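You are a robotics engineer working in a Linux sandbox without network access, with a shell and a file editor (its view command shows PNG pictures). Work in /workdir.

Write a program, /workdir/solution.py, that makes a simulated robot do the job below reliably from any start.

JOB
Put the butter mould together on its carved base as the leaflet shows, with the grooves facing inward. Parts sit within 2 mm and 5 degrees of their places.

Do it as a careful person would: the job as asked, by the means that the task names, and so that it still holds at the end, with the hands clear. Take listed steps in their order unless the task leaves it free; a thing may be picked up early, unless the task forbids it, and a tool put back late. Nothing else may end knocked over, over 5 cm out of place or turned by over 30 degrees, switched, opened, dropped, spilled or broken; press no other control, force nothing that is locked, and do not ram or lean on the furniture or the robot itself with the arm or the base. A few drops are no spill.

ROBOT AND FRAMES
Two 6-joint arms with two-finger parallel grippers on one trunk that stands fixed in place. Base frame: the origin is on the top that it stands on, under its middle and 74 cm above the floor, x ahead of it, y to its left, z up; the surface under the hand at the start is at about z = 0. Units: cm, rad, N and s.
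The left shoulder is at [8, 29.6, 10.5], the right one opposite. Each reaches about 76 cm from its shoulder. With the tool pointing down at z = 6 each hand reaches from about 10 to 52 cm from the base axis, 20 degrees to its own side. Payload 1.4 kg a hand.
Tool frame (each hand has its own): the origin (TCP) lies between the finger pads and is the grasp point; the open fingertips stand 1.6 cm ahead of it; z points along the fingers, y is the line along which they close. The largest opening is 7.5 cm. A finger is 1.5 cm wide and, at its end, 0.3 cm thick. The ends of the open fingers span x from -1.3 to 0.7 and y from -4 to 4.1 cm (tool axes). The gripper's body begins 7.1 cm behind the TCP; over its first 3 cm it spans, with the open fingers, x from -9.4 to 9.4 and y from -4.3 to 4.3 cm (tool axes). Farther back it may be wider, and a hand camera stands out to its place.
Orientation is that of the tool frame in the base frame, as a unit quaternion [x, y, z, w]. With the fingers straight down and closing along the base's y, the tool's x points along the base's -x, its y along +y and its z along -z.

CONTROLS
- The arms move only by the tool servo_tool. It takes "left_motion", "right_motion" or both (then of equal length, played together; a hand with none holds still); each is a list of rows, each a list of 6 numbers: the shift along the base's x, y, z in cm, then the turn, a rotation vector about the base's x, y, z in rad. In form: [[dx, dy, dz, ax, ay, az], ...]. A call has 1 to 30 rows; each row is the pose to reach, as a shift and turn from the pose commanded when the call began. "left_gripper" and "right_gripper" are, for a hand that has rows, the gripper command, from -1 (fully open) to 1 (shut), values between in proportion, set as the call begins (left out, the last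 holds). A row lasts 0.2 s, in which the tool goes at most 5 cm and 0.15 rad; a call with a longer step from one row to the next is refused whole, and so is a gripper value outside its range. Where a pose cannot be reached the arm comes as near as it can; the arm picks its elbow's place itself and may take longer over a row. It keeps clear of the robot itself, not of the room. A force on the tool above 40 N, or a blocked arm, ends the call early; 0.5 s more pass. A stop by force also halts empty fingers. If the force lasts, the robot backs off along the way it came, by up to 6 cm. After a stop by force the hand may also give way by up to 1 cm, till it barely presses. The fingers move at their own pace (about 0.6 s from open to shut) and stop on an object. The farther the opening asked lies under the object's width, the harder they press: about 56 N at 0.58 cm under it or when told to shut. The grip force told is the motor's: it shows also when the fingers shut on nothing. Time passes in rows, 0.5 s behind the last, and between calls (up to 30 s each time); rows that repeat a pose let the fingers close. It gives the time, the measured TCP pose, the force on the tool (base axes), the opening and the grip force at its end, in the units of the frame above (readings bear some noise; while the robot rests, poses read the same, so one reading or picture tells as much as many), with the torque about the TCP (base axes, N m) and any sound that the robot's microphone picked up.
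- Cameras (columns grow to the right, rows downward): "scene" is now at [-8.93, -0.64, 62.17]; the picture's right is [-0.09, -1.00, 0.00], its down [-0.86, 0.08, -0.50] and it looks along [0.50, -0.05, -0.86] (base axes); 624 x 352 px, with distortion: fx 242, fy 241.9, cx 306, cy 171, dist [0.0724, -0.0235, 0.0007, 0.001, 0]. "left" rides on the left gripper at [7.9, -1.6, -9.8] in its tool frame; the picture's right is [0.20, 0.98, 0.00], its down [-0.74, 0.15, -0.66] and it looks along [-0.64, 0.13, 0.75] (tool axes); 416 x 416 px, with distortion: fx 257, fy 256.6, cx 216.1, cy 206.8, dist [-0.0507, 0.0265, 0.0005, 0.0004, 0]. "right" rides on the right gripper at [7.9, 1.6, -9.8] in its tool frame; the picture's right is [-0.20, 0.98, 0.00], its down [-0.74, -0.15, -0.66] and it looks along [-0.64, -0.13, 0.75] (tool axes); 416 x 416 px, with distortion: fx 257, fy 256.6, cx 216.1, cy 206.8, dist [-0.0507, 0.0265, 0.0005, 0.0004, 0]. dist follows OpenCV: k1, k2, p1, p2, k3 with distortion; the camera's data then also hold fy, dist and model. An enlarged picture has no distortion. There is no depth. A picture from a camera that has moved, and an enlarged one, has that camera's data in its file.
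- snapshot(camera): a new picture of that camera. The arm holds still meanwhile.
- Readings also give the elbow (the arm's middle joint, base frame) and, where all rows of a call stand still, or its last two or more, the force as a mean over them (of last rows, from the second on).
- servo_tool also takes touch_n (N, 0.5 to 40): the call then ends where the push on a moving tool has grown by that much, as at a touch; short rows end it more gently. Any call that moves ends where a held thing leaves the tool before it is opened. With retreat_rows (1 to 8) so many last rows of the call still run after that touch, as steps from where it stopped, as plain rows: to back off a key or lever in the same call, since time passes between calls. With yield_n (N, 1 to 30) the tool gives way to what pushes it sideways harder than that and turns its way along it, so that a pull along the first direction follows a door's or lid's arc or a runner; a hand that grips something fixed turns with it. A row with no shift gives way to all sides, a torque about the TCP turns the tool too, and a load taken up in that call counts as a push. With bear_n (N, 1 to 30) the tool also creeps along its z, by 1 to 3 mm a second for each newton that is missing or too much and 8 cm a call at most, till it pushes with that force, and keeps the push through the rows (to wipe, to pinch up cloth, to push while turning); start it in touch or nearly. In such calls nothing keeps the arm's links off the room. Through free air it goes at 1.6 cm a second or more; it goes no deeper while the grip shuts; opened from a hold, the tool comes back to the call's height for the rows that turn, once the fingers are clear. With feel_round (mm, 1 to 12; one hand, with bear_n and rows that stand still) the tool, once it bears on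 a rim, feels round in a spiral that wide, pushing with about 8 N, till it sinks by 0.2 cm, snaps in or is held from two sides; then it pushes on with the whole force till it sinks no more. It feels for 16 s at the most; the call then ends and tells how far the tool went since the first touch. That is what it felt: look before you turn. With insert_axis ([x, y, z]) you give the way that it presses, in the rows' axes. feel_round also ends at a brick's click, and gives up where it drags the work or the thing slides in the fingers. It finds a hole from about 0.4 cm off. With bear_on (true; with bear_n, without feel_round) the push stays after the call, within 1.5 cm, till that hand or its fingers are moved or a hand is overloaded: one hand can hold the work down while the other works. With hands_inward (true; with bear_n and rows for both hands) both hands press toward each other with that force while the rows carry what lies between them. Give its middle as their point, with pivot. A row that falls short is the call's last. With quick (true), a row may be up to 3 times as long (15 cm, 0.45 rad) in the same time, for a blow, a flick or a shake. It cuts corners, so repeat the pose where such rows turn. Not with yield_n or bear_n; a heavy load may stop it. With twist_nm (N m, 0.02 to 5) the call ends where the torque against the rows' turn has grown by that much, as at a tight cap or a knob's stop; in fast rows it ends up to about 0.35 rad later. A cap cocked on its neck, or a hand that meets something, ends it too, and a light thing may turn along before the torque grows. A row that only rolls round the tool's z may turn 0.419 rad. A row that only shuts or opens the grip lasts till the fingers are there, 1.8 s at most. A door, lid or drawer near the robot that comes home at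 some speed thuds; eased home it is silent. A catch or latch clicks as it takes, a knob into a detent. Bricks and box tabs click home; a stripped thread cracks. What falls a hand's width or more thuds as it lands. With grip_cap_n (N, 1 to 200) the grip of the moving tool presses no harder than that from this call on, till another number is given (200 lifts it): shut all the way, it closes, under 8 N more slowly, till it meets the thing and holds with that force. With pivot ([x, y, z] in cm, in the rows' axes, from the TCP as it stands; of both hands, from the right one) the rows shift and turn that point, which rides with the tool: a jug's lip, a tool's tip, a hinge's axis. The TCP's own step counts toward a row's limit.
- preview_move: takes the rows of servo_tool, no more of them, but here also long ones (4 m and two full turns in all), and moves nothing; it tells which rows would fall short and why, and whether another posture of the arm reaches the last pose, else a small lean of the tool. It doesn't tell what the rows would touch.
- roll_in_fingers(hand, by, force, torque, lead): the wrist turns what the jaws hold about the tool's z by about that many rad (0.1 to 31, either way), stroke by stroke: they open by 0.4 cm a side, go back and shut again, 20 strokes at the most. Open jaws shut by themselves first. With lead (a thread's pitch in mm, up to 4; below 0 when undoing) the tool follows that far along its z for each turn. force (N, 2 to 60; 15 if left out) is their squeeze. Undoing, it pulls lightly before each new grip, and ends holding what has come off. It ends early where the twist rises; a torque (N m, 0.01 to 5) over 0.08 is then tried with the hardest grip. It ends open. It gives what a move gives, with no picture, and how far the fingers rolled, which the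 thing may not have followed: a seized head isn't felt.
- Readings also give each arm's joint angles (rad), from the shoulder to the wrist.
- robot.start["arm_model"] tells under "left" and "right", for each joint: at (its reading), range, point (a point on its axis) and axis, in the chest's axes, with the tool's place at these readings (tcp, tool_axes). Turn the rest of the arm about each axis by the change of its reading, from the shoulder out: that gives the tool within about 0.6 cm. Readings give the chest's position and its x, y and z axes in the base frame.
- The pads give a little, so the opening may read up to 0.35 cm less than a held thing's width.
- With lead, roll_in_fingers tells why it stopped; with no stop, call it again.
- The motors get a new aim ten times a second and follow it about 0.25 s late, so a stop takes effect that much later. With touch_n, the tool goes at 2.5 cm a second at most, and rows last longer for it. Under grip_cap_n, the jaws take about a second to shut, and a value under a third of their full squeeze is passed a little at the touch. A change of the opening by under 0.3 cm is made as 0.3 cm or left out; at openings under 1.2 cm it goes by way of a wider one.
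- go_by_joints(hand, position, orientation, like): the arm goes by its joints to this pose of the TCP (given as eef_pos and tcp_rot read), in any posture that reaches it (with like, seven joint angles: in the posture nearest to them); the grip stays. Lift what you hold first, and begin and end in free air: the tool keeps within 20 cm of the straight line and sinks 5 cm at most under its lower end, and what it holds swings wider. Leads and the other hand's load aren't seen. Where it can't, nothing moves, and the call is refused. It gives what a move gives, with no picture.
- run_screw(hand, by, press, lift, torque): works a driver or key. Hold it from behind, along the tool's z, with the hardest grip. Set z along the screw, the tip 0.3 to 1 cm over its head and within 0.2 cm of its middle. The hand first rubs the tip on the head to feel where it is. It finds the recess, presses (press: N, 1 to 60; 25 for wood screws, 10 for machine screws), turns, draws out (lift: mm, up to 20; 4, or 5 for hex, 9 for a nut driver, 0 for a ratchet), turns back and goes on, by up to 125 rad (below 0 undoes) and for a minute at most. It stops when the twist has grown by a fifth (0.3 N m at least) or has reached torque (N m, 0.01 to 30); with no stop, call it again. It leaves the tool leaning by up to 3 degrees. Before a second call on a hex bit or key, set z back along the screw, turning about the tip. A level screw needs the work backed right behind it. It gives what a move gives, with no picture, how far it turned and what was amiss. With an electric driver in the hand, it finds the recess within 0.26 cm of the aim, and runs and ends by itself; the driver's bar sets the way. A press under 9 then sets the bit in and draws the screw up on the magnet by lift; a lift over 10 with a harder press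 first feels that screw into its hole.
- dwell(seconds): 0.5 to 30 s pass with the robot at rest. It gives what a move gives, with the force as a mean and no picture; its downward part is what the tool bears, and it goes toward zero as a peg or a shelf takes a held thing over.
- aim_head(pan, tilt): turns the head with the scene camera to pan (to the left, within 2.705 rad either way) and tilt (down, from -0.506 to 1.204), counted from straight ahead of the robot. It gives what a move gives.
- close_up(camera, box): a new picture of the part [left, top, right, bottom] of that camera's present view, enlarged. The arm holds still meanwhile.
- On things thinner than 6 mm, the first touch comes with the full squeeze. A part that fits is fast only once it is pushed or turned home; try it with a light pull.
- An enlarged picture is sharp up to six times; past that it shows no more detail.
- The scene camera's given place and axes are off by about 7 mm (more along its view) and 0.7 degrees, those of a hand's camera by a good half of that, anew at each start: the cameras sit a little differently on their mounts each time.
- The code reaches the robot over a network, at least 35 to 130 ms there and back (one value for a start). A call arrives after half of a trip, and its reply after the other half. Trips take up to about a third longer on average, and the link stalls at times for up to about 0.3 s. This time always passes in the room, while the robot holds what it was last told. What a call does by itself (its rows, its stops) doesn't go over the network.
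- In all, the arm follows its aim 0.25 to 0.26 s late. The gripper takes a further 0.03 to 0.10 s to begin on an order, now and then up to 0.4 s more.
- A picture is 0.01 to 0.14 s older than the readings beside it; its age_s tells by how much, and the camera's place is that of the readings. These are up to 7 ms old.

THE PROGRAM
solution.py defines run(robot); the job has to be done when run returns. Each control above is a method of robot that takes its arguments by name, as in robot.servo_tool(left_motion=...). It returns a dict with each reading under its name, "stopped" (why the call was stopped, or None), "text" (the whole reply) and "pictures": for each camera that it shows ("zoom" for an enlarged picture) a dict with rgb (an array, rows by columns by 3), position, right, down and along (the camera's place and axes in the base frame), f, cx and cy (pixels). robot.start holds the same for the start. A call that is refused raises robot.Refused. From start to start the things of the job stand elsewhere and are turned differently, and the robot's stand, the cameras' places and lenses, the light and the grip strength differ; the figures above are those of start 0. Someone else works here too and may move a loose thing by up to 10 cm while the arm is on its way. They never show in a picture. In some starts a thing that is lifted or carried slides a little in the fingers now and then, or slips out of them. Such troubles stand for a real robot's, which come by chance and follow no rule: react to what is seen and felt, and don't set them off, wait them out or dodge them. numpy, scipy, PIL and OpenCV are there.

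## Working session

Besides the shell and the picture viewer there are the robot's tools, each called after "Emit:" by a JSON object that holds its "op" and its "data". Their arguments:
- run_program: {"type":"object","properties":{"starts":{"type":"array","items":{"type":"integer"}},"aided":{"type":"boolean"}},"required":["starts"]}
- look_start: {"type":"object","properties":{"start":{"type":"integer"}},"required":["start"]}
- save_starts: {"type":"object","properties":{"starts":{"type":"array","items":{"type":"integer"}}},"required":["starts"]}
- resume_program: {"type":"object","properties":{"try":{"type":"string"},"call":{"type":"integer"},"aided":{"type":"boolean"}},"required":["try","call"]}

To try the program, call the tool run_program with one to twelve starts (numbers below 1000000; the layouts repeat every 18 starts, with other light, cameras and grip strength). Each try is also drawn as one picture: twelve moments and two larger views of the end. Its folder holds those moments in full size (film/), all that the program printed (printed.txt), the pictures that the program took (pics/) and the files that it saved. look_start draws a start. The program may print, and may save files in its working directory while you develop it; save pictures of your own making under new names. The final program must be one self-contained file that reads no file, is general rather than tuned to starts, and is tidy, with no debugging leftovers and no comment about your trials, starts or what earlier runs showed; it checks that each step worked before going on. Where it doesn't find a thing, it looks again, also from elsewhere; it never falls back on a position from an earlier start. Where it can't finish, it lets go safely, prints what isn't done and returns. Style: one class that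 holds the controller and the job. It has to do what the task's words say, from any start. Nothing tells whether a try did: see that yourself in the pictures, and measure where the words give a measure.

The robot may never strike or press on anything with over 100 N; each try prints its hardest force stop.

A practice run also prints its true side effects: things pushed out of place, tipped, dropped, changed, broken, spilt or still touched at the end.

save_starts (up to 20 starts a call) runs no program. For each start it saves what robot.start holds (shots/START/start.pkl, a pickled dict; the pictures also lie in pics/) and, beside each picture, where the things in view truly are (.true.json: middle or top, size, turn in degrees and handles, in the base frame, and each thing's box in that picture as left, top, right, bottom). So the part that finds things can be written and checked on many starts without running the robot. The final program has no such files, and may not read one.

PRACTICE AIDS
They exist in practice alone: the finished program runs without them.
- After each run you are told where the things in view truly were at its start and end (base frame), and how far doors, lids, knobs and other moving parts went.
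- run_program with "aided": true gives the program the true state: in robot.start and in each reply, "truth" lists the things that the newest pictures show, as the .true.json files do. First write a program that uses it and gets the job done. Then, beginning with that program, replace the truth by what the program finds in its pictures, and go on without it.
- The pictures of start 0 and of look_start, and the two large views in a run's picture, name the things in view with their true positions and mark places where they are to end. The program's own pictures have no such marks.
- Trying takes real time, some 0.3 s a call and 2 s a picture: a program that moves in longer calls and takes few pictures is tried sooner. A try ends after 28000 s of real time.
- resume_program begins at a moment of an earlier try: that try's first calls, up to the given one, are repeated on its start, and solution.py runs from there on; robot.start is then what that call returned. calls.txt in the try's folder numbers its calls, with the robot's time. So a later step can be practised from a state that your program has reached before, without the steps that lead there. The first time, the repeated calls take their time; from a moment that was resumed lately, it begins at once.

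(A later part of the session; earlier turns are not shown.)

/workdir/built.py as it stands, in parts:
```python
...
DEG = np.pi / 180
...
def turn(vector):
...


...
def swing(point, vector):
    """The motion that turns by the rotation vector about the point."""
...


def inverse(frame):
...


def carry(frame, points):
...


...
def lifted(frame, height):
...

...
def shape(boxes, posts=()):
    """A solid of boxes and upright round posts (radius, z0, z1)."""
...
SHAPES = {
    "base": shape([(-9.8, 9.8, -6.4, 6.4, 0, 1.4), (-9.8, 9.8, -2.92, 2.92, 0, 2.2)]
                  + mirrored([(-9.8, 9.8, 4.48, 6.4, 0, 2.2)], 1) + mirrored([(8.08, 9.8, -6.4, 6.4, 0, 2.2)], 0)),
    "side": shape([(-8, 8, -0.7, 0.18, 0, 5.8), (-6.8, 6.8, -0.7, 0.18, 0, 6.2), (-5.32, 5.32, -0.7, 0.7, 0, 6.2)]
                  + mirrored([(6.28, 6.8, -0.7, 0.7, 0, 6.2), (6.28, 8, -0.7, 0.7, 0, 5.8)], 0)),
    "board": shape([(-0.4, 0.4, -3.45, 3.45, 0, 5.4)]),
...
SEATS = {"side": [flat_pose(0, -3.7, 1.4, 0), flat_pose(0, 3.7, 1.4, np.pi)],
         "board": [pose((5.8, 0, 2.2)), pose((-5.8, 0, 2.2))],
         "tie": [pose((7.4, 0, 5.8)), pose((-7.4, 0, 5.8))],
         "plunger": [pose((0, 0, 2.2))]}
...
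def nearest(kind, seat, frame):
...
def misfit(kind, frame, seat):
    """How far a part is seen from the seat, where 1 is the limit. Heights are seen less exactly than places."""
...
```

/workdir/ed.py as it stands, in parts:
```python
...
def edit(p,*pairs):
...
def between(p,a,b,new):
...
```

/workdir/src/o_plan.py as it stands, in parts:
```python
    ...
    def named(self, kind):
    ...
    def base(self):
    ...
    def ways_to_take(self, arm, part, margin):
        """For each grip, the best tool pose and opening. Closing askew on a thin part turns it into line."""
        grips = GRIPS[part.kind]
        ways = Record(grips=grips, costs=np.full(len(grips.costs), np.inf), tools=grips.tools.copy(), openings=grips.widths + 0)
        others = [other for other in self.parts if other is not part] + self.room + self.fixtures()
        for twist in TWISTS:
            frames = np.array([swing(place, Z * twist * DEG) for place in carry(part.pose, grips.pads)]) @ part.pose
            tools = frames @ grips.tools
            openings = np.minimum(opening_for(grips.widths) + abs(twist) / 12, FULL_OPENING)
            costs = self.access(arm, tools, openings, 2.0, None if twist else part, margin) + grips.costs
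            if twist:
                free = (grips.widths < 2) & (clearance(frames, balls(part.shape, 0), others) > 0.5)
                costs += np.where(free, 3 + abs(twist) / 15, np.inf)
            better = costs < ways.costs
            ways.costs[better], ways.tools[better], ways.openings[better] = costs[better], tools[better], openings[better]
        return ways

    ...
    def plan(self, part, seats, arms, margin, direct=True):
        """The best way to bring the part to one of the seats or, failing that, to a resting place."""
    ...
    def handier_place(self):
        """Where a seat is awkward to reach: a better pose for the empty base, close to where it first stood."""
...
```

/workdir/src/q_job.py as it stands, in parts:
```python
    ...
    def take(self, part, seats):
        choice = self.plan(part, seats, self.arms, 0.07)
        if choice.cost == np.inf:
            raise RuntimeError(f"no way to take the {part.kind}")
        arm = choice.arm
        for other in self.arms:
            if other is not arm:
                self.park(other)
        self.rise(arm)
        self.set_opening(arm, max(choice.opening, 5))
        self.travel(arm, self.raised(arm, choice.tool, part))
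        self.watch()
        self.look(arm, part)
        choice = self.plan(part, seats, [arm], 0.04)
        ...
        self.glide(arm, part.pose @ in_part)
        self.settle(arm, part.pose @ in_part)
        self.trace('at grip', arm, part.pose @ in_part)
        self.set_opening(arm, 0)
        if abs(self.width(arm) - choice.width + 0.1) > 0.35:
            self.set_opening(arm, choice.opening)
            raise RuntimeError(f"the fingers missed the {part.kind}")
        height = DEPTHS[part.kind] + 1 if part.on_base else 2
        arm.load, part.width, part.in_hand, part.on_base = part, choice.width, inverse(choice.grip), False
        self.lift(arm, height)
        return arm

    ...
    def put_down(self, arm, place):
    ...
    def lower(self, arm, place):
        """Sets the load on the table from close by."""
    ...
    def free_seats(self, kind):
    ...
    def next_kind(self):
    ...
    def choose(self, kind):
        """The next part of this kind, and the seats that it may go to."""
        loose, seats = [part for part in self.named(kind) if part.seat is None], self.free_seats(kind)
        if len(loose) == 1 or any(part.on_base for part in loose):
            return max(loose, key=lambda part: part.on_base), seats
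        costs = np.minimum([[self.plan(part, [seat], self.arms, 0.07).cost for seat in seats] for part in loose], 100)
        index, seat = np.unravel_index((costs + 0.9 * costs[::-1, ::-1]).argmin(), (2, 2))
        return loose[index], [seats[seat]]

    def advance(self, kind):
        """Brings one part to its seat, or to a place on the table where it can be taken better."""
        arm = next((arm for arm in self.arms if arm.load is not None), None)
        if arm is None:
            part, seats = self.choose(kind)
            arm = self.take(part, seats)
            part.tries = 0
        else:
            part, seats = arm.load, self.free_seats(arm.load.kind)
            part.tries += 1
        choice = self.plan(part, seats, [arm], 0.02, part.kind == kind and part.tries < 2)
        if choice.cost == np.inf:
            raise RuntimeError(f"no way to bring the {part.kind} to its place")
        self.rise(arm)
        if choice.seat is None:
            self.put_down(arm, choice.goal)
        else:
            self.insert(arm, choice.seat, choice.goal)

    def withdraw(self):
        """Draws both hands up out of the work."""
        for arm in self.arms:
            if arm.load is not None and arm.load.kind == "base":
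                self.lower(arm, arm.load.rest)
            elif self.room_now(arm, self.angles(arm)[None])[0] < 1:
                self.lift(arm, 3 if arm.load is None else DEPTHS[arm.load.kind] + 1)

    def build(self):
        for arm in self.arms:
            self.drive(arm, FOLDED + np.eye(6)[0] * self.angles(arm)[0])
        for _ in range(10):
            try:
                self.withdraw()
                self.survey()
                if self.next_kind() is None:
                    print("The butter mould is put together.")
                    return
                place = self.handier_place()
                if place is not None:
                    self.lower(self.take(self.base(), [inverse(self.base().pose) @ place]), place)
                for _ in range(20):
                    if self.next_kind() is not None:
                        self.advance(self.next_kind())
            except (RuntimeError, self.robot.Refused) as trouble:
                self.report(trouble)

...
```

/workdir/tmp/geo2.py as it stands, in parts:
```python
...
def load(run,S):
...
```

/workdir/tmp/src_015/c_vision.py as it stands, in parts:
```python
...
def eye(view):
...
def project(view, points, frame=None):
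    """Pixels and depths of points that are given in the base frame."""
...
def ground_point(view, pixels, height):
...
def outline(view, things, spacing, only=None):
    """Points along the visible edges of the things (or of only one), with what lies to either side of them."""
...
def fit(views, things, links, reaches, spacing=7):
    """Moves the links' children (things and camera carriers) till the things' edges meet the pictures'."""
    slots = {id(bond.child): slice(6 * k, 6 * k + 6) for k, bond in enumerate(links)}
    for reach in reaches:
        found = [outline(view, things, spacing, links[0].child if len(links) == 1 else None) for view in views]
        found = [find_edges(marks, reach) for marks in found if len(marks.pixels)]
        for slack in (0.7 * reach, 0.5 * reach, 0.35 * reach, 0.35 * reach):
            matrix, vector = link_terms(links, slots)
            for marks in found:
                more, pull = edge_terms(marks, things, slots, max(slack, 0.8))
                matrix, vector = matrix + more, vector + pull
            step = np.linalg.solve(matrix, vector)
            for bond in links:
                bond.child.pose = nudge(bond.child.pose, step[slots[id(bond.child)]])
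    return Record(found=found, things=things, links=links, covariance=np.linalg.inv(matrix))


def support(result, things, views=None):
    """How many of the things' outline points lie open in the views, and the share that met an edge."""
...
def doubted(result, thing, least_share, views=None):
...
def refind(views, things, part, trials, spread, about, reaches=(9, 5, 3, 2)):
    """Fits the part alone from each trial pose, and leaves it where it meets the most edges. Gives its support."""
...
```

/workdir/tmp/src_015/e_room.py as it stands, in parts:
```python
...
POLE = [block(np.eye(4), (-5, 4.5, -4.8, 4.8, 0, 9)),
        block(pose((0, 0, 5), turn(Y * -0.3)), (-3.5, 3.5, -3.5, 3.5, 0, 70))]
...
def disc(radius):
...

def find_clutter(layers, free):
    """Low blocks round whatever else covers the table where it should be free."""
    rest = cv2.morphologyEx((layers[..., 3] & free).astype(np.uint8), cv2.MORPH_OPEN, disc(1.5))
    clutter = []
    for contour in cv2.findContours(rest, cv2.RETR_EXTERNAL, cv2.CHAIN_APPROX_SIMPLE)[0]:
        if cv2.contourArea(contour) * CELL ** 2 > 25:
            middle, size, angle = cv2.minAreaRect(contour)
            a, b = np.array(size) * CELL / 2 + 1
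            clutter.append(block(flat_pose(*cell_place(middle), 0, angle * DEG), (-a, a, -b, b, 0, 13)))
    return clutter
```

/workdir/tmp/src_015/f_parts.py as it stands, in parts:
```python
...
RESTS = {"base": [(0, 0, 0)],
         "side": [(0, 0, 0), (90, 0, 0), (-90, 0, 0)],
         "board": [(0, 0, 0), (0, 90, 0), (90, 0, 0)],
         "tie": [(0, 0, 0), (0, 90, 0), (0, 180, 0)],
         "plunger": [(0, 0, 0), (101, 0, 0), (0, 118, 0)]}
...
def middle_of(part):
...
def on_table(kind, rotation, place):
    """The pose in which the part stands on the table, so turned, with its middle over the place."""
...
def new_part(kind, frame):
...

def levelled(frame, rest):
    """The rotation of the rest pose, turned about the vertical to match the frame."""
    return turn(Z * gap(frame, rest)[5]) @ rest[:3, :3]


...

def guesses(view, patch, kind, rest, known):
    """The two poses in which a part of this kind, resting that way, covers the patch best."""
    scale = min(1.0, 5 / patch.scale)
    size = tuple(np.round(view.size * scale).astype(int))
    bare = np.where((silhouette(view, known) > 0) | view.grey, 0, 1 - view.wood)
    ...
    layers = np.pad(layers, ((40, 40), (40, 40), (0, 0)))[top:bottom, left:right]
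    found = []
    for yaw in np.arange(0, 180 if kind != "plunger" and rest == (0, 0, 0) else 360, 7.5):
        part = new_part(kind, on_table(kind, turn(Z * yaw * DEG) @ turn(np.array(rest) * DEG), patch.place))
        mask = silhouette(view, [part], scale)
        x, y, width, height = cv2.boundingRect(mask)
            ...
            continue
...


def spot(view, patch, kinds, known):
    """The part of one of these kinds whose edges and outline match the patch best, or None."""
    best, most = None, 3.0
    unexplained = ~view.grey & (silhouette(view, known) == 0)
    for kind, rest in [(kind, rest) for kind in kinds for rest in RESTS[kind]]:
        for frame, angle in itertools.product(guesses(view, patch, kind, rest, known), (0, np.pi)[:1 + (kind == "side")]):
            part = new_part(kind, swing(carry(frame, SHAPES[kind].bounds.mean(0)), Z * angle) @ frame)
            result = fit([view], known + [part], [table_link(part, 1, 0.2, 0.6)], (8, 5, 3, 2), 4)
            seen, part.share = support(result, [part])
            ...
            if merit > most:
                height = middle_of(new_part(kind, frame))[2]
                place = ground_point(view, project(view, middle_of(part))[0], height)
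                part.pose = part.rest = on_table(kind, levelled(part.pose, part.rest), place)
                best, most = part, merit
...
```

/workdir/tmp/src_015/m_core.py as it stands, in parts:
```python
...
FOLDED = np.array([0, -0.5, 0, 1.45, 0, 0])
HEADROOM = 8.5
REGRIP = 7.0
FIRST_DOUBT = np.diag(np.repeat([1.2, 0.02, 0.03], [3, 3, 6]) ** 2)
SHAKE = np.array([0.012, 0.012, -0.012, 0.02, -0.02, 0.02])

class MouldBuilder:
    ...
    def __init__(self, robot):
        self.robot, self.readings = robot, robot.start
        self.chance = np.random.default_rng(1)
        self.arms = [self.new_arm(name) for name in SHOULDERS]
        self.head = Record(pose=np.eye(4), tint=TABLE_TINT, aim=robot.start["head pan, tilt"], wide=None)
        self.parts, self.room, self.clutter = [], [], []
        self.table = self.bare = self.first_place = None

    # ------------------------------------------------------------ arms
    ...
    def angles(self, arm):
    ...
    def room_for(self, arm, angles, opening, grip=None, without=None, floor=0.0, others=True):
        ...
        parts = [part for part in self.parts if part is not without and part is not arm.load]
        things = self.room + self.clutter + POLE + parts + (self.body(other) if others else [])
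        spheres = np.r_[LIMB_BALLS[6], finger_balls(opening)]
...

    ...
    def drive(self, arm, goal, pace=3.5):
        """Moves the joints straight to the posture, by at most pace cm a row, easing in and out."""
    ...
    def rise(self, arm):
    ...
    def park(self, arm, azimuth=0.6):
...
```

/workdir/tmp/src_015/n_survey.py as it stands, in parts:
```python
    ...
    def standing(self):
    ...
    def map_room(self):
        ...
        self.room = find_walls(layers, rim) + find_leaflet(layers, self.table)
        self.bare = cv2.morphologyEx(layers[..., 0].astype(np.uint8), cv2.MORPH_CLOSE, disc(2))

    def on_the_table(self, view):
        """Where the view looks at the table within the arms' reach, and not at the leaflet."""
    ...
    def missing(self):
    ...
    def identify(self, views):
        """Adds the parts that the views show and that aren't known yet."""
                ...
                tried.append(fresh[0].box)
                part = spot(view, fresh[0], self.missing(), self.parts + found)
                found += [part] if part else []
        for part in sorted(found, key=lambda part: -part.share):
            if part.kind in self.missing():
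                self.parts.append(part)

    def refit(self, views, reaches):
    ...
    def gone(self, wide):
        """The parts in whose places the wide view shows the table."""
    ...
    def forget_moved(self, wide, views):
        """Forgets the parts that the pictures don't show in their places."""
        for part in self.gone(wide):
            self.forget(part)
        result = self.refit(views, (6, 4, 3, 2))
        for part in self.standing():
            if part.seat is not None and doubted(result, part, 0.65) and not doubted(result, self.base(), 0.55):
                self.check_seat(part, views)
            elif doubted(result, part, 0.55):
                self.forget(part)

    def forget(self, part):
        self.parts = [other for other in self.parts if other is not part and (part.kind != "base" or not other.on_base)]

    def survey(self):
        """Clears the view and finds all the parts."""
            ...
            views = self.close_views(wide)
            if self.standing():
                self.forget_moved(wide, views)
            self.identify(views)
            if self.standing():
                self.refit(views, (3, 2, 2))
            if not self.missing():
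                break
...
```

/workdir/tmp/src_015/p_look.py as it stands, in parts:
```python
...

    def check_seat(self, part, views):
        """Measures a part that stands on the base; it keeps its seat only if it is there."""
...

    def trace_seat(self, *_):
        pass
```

View /workdir/tmp/v.jpg

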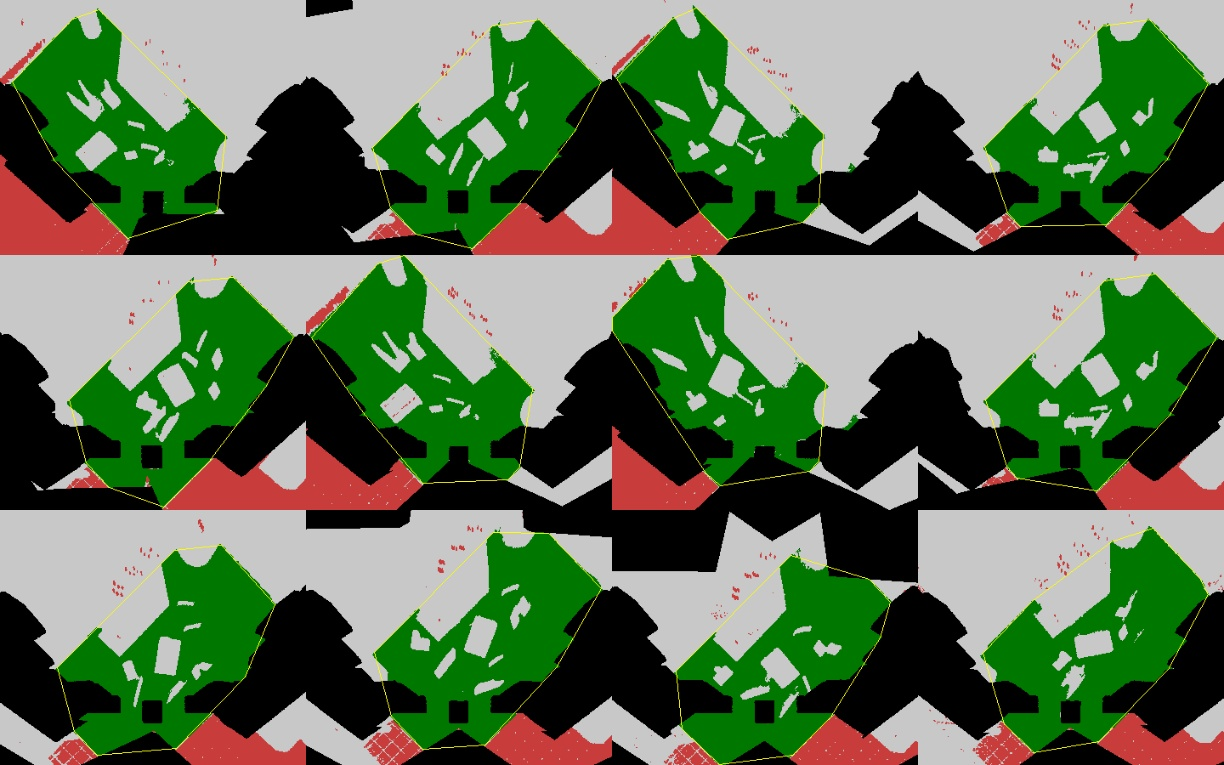

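```bash
cd /workdir && python3 - <<'E'
from ed import *
between('src/e_room.py','\n\ndef find_clutter',None,'')
edit('src/m_core.py',
('''        self.parts, self.room, self.clutter = [], [], []
        self.table = self.bare = self.first_place = None
''','''        self.parts, self.riders, self.room, self.failed_grips = [], [], [], []
        self.table = self.bare = self.first_place = self.last_grip = None
'''),
('self.room + self.clutter + POLE','self.room + POLE'))
edit('src/f_parts.py',
('''def levelled(''','''def loaded_base(riders):
    """The shape of the base with these parts in their seats."""
    boxes = [np.sort(carry(part.seat, box), 0) for part in riders for box in part.shape.boxes[:part.shape.sharp]]
    return shape(np.array(list(SHAPES["base"].boxes) + boxes).transpose(0, 2, 1)) if riders else SHAPES["base"]


def levelled('''),
('def guesses(view, patch, kind, rest, known):','def guesses(view, patch, kind, solid, rest, known):'),
('''    for yaw in np.arange(0, 180 if kind != "plunger" and rest == (0, 0, 0) else 360, 7.5):
        part = new_part(kind, on_table(kind, turn(Z * yaw * DEG) @ turn(np.array(rest) * DEG), patch.place))
''','''    for yaw in np.arange(0, 180 if solid is SHAPES[kind] and rest == (0, 0, 0) else 360, 7.5):
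        part = Record(shape=solid, pose=on_table(kind, turn(Z * yaw * DEG) @ turn(np.array(rest) * DEG), patch.place))
'''),
('''def spot(view, patch, kinds, known):
    """The part of one of these kinds whose edges and outline match the patch best, or None."""''',
'''def spot(view, patch, sought, known):
    """The part whose edges and outline match the patch best, or None. sought gives the shape of each kind."""'''),
('''for kind in kinds for rest in RESTS[kind]]:
        for frame, angle in itertools.product(guesses(view, patch, kind, rest, known), (0, np.pi)[:1 + (kind == "side")]):
            part = new_part(kind, swing(carry(frame, SHAPES[kind].bounds.mean(0)), Z * angle) @ frame)
''','''for kind in sought for rest in RESTS[kind]]:
        flips = (0, np.pi) if kind == "side" or sought[kind] is not SHAPES[kind] else (0,)
        for frame, angle in itertools.product(guesses(view, patch, kind, sought[kind], rest, known), flips):
            middle = carry(frame, sought[kind].bounds.mean(0))
            part = new_part(kind, swing(middle, Z * angle) @ frame)
            part.shape = sought[kind]
'''),
('''                height = middle_of(new_part(kind, frame))[2]
                place = ground_point(view, project(view, middle_of(part))[0], height)
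''','''                place = ground_point(view, project(view, middle_of(part))[0], middle[2])
'''))
edit('src/n_survey.py',
('''        self.bare = cv2.morphologyEx(layers[..., 0].astype(np.uint8), cv2.MORPH_CLOSE, disc(2))
''','''        self.bare = cv2.morphologyEx(layers[..., 0].astype(np.uint8), cv2.MORPH_CLOSE, disc(2))
        self.bare &= cv2.erode(self.table, disc(6))
'''),
('''        found = []
        for view in views:''','''        found, sought = [], {kind: SHAPES[kind] for kind in self.missing()}
        if self.riders:
            sought["base"] = loaded_base(self.riders)
        for view in views:'''),
('spot(view, fresh[0], self.missing(), self.parts + found)','spot(view, fresh[0], sought, self.parts + found)'),
('''        for part in sorted(found, key=lambda part: -part.share):
            if part.kind in self.missing():
                self.parts.append(part)
''','''        for part in sorted(found, key=lambda part: (part.kind != "base", -part.share)):
            if part.kind in self.missing():
                part.shape = SHAPES[part.kind]
                self.parts.append(part)
            while part.kind == "base" and self.riders:
                self.parts.append(self.riders.pop())
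                self.parts[-1].pose = part.pose @ self.parts[-1].rest

    def search_seats(self, views):
        """Adds a missing part that has fallen into its seat."""
        kind = self.next_kind()
        for seat in self.free_seats(kind) if kind in self.missing() and self.named("base") else ():
            part = new_part(kind, seat)
            part.on_base, part.seat = True, seat
            self.parts.append(part)
            seen, share = self.measure_seat(part, views)
            if seen > 25 and share > 0.8:
                return self.check_seat(part, views)
            self.forget(part)
'''),
('''            if part.seat is not None and doubted(result, part, 0.65) and not doubted(result, self.base(), 0.55):
                self.check_seat(part, views)
            elif doubted(result, part, 0.55):
                self.forget(part)

    def forget(self, part):
        self.parts = [other for other in self.parts if other is not part and (part.kind != "base" or not other.on_base)]
''','''            if part.seat is None and doubted(result, part, 0.55):
                self.forget(part)
        for part in self.standing():
            if part.seat is not None and (doubted(result, part, 0.65) or misfit(part.kind, part.rest, part.seat) > 1):
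                self.check_seat(part, views)

    def forget(self, part):
        """Drops what is known of a part's place. Parts that are seated on a forgotten base are kept as its riders."""
        if part.kind == "base":
            self.riders += [other for other in self.parts if other.seat is not None]
            self.parts = [other for other in self.parts if not other.on_base]
        self.parts = [other for other in self.parts if other is not part]
'''),
('''        for part in self.gone(wide):
            self.forget(part)
        result = self.refit(views, (6, 4, 3, 2))
''','''        for part in sorted(self.gone(wide), key=lambda part: part.kind != "base"):
            self.forget(part)
        result = self.refit(views, (6, 4, 3, 2))
'''),
('''            if self.standing():
                self.forget_moved(wide, views)
            self.identify(views)
            if self.standing():
                self.refit(views, (3, 2, 2))
''','''            self.forget_moved(wide, views)
            self.identify(views)
            self.refit(views, (3, 2, 2))
            self.search_seats(views)
'''),
('''        for arm in self.arms:
            self.park(arm)
''','''        for arm in self.arms:
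            if self.table is None:
                self.drive(arm, FOLDED + np.eye(6)[0] * self.angles(arm)[0])
        for arm in self.arms:
            self.park(arm)
'''))
edit('src/c_vision.py',
('''        found = [outline(view, things, spacing, links[0].child if len(links) == 1 else None) for view in views]
''','''        only = links[0].child if len(links) == 1 else None
        found = [outline(view, things, spacing, only) for view in views if things]
'''))
between('src/p_look.py','    def check_seat(self','    def trace_seat','''    def measure_seat(self, part, views):
        """Fits a part that stands on the base, beginning at its seat. Gives its support."""
        middle = part.shape.bounds.mean(0)
        place = self.base().pose @ nearest(part.kind, part.seat, part.rest)
        axis = X if part.kind == "side" else Y
        trials = [lifted(place @ swing(middle, axis * angle), rise) for rise in (0, 0.4) for angle in (0, 0.35, -0.35)]
        for tried in (trials[:1], trials):
            seen, share = refind(views, self.parts, part, tried, (0.2, 0.2, 0.2, 0.08, 0.08, 0.08), middle, (5, 3, 2, 2))
            part.rest = inverse(self.base().pose) @ part.pose
            self.trace_seat(part, seen, share)
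            if share > 0.75 and misfit(part.kind, part.rest, part.seat) < 1:
                break
        return seen, share

    def check_seat(self, part, views):
        """A part keeps its seat only if the pictures show it there."""
        seen, share = self.measure_seat(part, views)
        if seen > 15 and share < 0.55:
            self.forget(part)
            raise RuntimeError(f"the {part.kind} is not in its place")
        if seen > 15 and misfit(part.kind, part.rest, part.seat) > 1:
            part.seat = None

''')
edit('src/o_plan.py',
('''            better = costs < ways.costs
''','''            for failed in self.failed_grips:
                steps = np.abs(tools - failed.tool)[:, :3]
                costs += 3 * (failed.arm is arm) * (steps[..., :3].max((1, 2)) < 0.3) * (steps[..., 3].max(1) < 2)
            better = costs < ways.costs
'''),
('''Closing askew on a thin part turns it into line."""''','''Closing askew on a thin part turns it into line.

        Grips like those that have led to trouble cost more.
        """'''))
edit('src/q_job.py',
('''        arm = choice.arm
        for other''','''        arm, self.last_grip = choice.arm, choice
        for other'''),
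('''        arm.load, part.width, part.in_hand, part.on_base = part, choice.width, inverse(choice.grip), False
''','''        arm.load, part.width, part.in_hand = part, choice.width, inverse(choice.grip)
        part.on_base, part.seat, part.tries = False, None, 0
'''),
('''        """The next part of this kind, and the seats that it may go to."""
''','''        """The next part to take, and the seats that it may go to. Parts of later steps come off the base first."""
        for later in itertools.takewhile(lambda other: other != kind, reversed(SEATS)):
            for part in self.named(later):
                if part.on_base:
                    return part, SEATS[later]
'''),
('''            part.tries = 0
''',''))
between('src/q_job.py','    def build(self):',None,'''    def give_up(self):
        """Sets down what the hands hold, draws them back and tells what is left to do."""
        for arm in self.arms * 3:
            try:
                self.withdraw()
                if arm.load is not None:
                    choice = self.plan(arm.load, SEATS[arm.load.kind], [arm], 0.02, False)
                    self.rise(arm)
                    self.put_down(arm, choice.goal, False)
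                self.park(arm)
            except self.troubles as trouble:
                self.report(trouble)
        left = [f"{len(self.free_seats(kind))} x {kind}" for kind in SEATS if self.free_seats(kind)]
        print("Not done: " + (", ".join(left) or "the last check"))

    def build(self):
        for _ in range(ROUNDS):
            try:
                self.withdraw()
                self.survey()
                if self.next_kind() is None:
                    print("The butter mould is put together.")
                    return
                place = self.handier_place()
                if place is not None:
                    self.lower(self.take(self.base(), [inverse(self.base().pose) @ place]), place)
                for _ in range(20):
                    if self.next_kind() is not None:
                        self.advance(self.next_kind())
            except self.troubles as trouble:
                self.report(trouble)
                self.failed_grips += [self.last_grip] if self.last_grip else []
                self.last_grip = None
        self.give_up()

    def report(self, trouble):
        print(trouble)
''')
edit('src/m_core.py',('REGRIP = 7.0\n','REGRIP = 7.0\nROUNDS = 14\n'),
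('''        self.chance =''','''        self.troubles = (RuntimeError, ValueError, IndexError, robot.Refused)
        self.chance ='''))
E
sed -n '/def put_down/,/def rim_offset/p' src/q_job.py
```

```text
    def put_down(self, arm, place):
        part = arm.load
        self.travel(arm, self.raised(arm, place @ inverse(part.in_hand)))
        self.watch()
        self.look(arm, part)
        self.travel(arm, self.angles_for(arm, lifted(place, 2.5) @ inverse(part.in_hand)), 1.0, 0.0, 2.0)
        self.look(arm, part)
        self.lower(arm, place)

    def lower(self, arm, place):
        """Sets the load on the table from close by."""
        part = arm.load
        self.glide(arm, lifted(place, 2) @ inverse(part.in_hand))
        for depth in (0.3, 0.8, 1.3):
            goal = lifted(place, -depth) @ inverse(part.in_hand)
            self.glide(arm, goal, 0.5)
            if self.above(arm, goal) > 0.4:
                break
        self.trace('put down', arm, place @ inverse(part.in_hand))
        part.pose = part.rest = on_table(part.kind, place[:3, :3], middle_of(part))
        self.release(arm, SPARE)
        self.look(arm, part)

    def rim_offset(self, goal):
```

```bash
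cd /workdir && wc -l src/*.py && cat src/q_job.py
```

```text
   84 src/a_math.py
   60 src/b_shapes.py
  341 src/c_vision.py
  113 src/d_arm.py
   76 src/e_room.py
  116 src/f_parts.py
   47 src/g_hand.py
   87 src/h_grips.py
  190 src/m_core.py
  168 src/n_survey.py
  149 src/o_plan.py
  139 src/p_look.py
  254 src/q_job.py
 1824 total

    # ------------------------------------------------------------ handling

    def aims(self, arm, tools):
        """The joint angles to command for the tool poses, with the arm's sag made up for."""
        angles = self.angles_for(arm, tools) + arm.sag
        if leeway(angles).min() < -0.05:
            raise RuntimeError(f"out of the {arm.name} arm's reach")
        return angles

    def play(self, arm, angles):
        """Plays small steps of the joints, after a move to the first posture if that is farther off."""
        angles, sag = np.clip(angles, LOW, HIGH), arm.sag
        if norm((angles[0] - posture(arm.home, arm.aim)) * np.maximum(SWEEP, 30)) > 2.5:
            self.drive(arm, angles[0], 1.0)
        arm.sag = sag
        self.command(arm, chain(arm.home, angles)[:, 6])

    def glide(self, arm, goal, pace=1.0):
        """Moves the tool to the goal in a straight line."""
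        start = self.tool(arm)
        step = gap(goal, start)
        count = min(int(max(norm(step[:3]), norm(step[3:]) * 20) / pace) + 2, 30)
        self.play(arm, self.aims(arm, np.array([blend(start, goal, (k + 1) / count) for k in range(count)])))

    def settle(self, arm, goal, size=1.0, free=False):
        """Works the joints to and fro round the goal, less and less, so that their friction lets them come to it."""
        angles = self.aims(arm, goal)
        self.play(arm, [angles + size * SHAKE * (1 - k / 8) * (-1) ** k for k in range(8) for _ in range(2)] + [angles])
        if free:
            arm.sag = 0.35 * arm.sag + 0.65 * np.clip(angles - self.angles(arm), -0.02, 0.02)

    def above(self, arm, tool):
        return self.tool(arm)[2, 3] - tool[2, 3]

    def lift(self, arm, height):
        """Raises the hand straight up, as far as the arm allows."""
        tools = np.array([lifted(self.tool(arm), h) for h in np.linspace(0, height, 8)])
        within = np.cumprod(leeway(self.angles_for(arm, tools) + arm.sag) > 0.005).sum()
        if within > 1:
            self.glide(arm, tools[within - 1])

    def take(self, part, seats):
        choice = self.plan(part, seats, self.arms, 0.07)
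        if choice.cost == np.inf:
            raise RuntimeError(f"no way to take the {part.kind}")
        arm, self.last_grip = choice.arm, choice
        for other in self.arms:
            if other is not arm:
                self.park(other)
        self.rise(arm)
        self.set_opening(arm, max(choice.opening, 5))
        self.travel(arm, self.raised(arm, choice.tool, part))
        self.watch()
        self.look(arm, part)
        choice = self.plan(part, seats, [arm], 0.04)
        if choice.cost == np.inf:
            raise RuntimeError(f"no way to take the {part.kind}")
        in_part = inverse(part.pose) @ choice.tool
        self.set_opening(arm, choice.opening)
        self.travel(arm, self.angles_for(arm, backed_off(choice.tool, HOVER)), 1.0, 0.0, 2.0)
        self.look(arm, part)
        self.glide(arm, backed_off(part.pose @ in_part, HOVER - 1))
        self.glide(arm, part.pose @ in_part)
        self.settle(arm, part.pose @ in_part)
        self.trace('at grip', arm, part.pose @ in_part)
        self.set_opening(arm, 0)
        if abs(self.width(arm) - choice.width + 0.1) > 0.35:
            self.set_opening(arm, choice.opening)
            raise RuntimeError(f"the fingers missed the {part.kind}")
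        height = DEPTHS[part.kind] + 1 if part.on_base else 2
        arm.load, part.width, part.in_hand = part, choice.width, inverse(choice.grip)
        part.on_base, part.seat, part.tries = False, None, 0
        self.lift(arm, height)
        return arm

    def trace(self, *_):
        pass

    def release(self, arm, spare):
        part, arm.load = arm.load, None
        part.in_hand = None
        self.set_opening(arm, min(part.width + spare, opening_for(part.width)))
        self.glide(arm, backed_off(self.tool(arm), HOVER))

    def put_down(self, arm, place):
        part = arm.load
        self.travel(arm, self.raised(arm, place @ inverse(part.in_hand)))
        self.watch()
        self.look(arm, part)
        self.travel(arm, self.angles_for(arm, lifted(place, 2.5) @ inverse(part.in_hand)), 1.0, 0.0, 2.0)
        self.look(arm, part)
        self.lower(arm, place)

    def lower(self, arm, place):
        """Sets the load on the table from close by."""
        part = arm.load
        self.glide(arm, lifted(place, 2) @ inverse(part.in_hand))
        for depth in (0.3, 0.8, 1.3):
            goal = lifted(place, -depth) @ inverse(part.in_hand)
            self.glide(arm, goal, 0.5)
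            if self.above(arm, goal) > 0.4:
                break
        self.trace('put down', arm, place @ inverse(part.in_hand))
        part.pose = part.rest = on_table(part.kind, place[:3, :3], middle_of(part))
        self.release(arm, SPARE)
        self.look(arm, part)

    def rim_offset(self, goal):
        """Once both sides stand: how far their upper rim is seen off its true place, beside the goal."""
        sides = [side for side in self.named("side") if side.seat is not None]
        spots = [np.array([goal[0, 3], side.seat[1, 3], RIM]) for side in sides]
        offsets = [carry(side.rest @ inverse(side.seat), spot) - spot for side, spot in zip(sides, spots)]
        return np.mean(offsets, 0) * (1, 1, 0) if len(sides) == 2 else 0 * Z

    def insert(self, arm, seat, goal):
        """Sets the load into the seat. A tie comes down a little outside it and slides in against the sides' steps."""
        part, base, depth = arm.load, self.base(), DEPTHS[arm.load.kind]
        outward = X * np.sign(goal[0, 3]) * 0.3 * (part.kind == "tie")

        def tool_at(height, shift=outward):
            return base.pose @ pose(shift + self.rim_offset(goal) + Z * height) @ goal @ inverse(part.in_hand)

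        self.travel(arm, self.raised(arm, tool_at(depth + 1.2), base))
        self.watch()
        self.look(arm, base)
        self.travel(arm, self.angles_for(arm, tool_at(depth + 1.2)), 0.8, 0.0, 2.0)
        self.settle(arm, tool_at(depth + 1.2), free=True)
        self.look(arm, base)
        for attempt in range(5):
            shift = outward + self.chance.normal(0, 0.03 * attempt, 3) * (1, 1, 0)
            self.settle(arm, tool_at(depth + 0.45, shift), free=True)
            self.look(arm, base)
            self.trace('hover seen', arm, tool_at(depth + 0.45, shift))
            if self.enter(arm, tool_at(depth, shift)) and self.push_home(arm, seat, tool_at, outward):
                break
            self.lift(arm, -self.above(arm, tool_at(depth + 0.8)))
        else:
            raise RuntimeError(f"the {part.kind} does not go in")
        part.on_base, part.seat, part.rest, part.pose = True, seat, goal, base.pose @ goal
        self.release(arm, 0.75)
        self.check_seat(part, self.look(arm, part, 0))

    def enter(self, arm, mouth):
        """Works the load down past the tool pose in which it meets the seat's mouth. Tells whether it went in."""
        angles = self.aims(arm, np.array([lifted(mouth, height) for height in np.linspace(0.4, -0.7, 20)]))
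        self.play(arm, np.r_[angles + SHAKE * 0.8 * (-1) ** (np.arange(20)[:, None] // 2), angles[-1:]])
        self.trace('entered', arm, lifted(mouth, -0.7))
        if self.above(arm, mouth) > -0.3:
            self.settle(arm, lifted(mouth, -0.7), 1.5)
            self.trace('wiggled', arm, lifted(mouth, -0.7))
        return self.above(arm, mouth) < -0.3

    def push_home(self, arm, seat, tool_at, outward):
        """Lowers a load that has entered its seat, as long as it follows. Tells whether the pictures show it there."""
        depth = DEPTHS[arm.load.kind]
        for height in np.linspace(depth - 0.7, -0.1, int(depth / 1.5) + 2)[1:]:
            self.glide(arm, tool_at(height), 0.4)
            if self.above(arm, tool_at(height)) > 1.2:
                return False
        for push in (0.4, 0.8):
            if outward.any() or push > 0.4:
                self.settle(arm, tool_at(-0.4 * push, -push * outward), 0.8)
            self.look(arm, self.base())
            self.trace('down seen', arm, tool_at(0, 0 * X))
            guided = depth > 2
            if misfit(arm.load.kind, inverse(self.base().pose) @ arm.load.pose, seat) < (2.5 if guided else 0.9):
                return True
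        return False

    # ------------------------------------------------------------ the job

    def free_seats(self, kind):
        return [seat for seat in SEATS[kind] if not any(part.seat is seat for part in self.parts)]

    def next_kind(self):
        return next((kind for kind in SEATS if self.free_seats(kind)), None)

    def choose(self, kind):
        """The next part to take, and the seats that it may go to. Parts of later steps come off the base first."""
        for later in itertools.takewhile(lambda other: other != kind, reversed(SEATS)):
            for part in self.named(later):
                if part.on_base:
                    return part, SEATS[later]
        loose, seats = [part for part in self.named(kind) if part.seat is None], self.free_seats(kind)
        if len(loose) == 1 or any(part.on_base for part in loose):
            return max(loose, key=lambda part: part.on_base), seats
        costs = np.minimum([[self.plan(part, [seat], self.arms, 0.07).cost for seat in seats] for part in loose], 100)
        index, seat = np.unravel_index((costs + 0.9 * costs[::-1, ::-1]).argmin(), (2, 2))
        return loose[index], [seats[seat]]

    def advance(self, kind):
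        """Brings one part to its seat, or to a place on the table where it can be taken better."""
        arm = next((arm for arm in self.arms if arm.load is not None), None)
        if arm is None:
            part, seats = self.choose(kind)
            arm = self.take(part, seats)
        else:
            part, seats = arm.load, self.free_seats(arm.load.kind)
            part.tries += 1
        choice = self.plan(part, seats, [arm], 0.02, part.kind == kind and part.tries < 2)
        if choice.cost == np.inf:
            raise RuntimeError(f"no way to bring the {part.kind} to its place")
        self.rise(arm)
        if choice.seat is None:
            self.put_down(arm, choice.goal)
        else:
            self.insert(arm, choice.seat, choice.goal)

    def withdraw(self):
        """Draws both hands up out of the work."""
        for arm in self.arms:
            if arm.load is not None and arm.load.kind == "base":
                self.lower(arm, arm.load.rest)
            elif self.room_now(arm, self.angles(arm)[None])[0] < 1:
                self.lift(arm, 3 if arm.load is None else DEPTHS[arm.load.kind] + 1)

    def give_up(self):
        """Sets down what the hands hold, draws them back and tells what is left to do."""
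        for arm in self.arms * 3:
            try:
                self.withdraw()
                if arm.load is not None:
                    choice = self.plan(arm.load, SEATS[arm.load.kind], [arm], 0.02, False)
                    self.rise(arm)
                    self.put_down(arm, choice.goal, False)
                self.park(arm)
            except self.troubles as trouble:
                self.report(trouble)
        left = [f"{len(self.free_seats(kind))} x {kind}" for kind in SEATS if self.free_seats(kind)]
        print("Not done: " + (", ".join(left) or "the last check"))

    def build(self):
        for _ in range(ROUNDS):
            try:
                self.withdraw()
                self.survey()
                if self.next_kind() is None:
                    print("The butter mould is put together.")
                    return
                place = self.handier_place()
                if place is not None:
                    self.lower(self.take(self.base(), [inverse(self.base().pose) @ place]), place)
                for _ in range(20):
                    if self.next_kind() is not None:
                        self.advance(self.next_kind())
            except self.troubles as trouble:
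                self.report(trouble)
                self.failed_grips += [self.last_grip] if self.last_grip else []
                self.last_grip = None
        self.give_up()

    def report(self, trouble):
        print(trouble)
```

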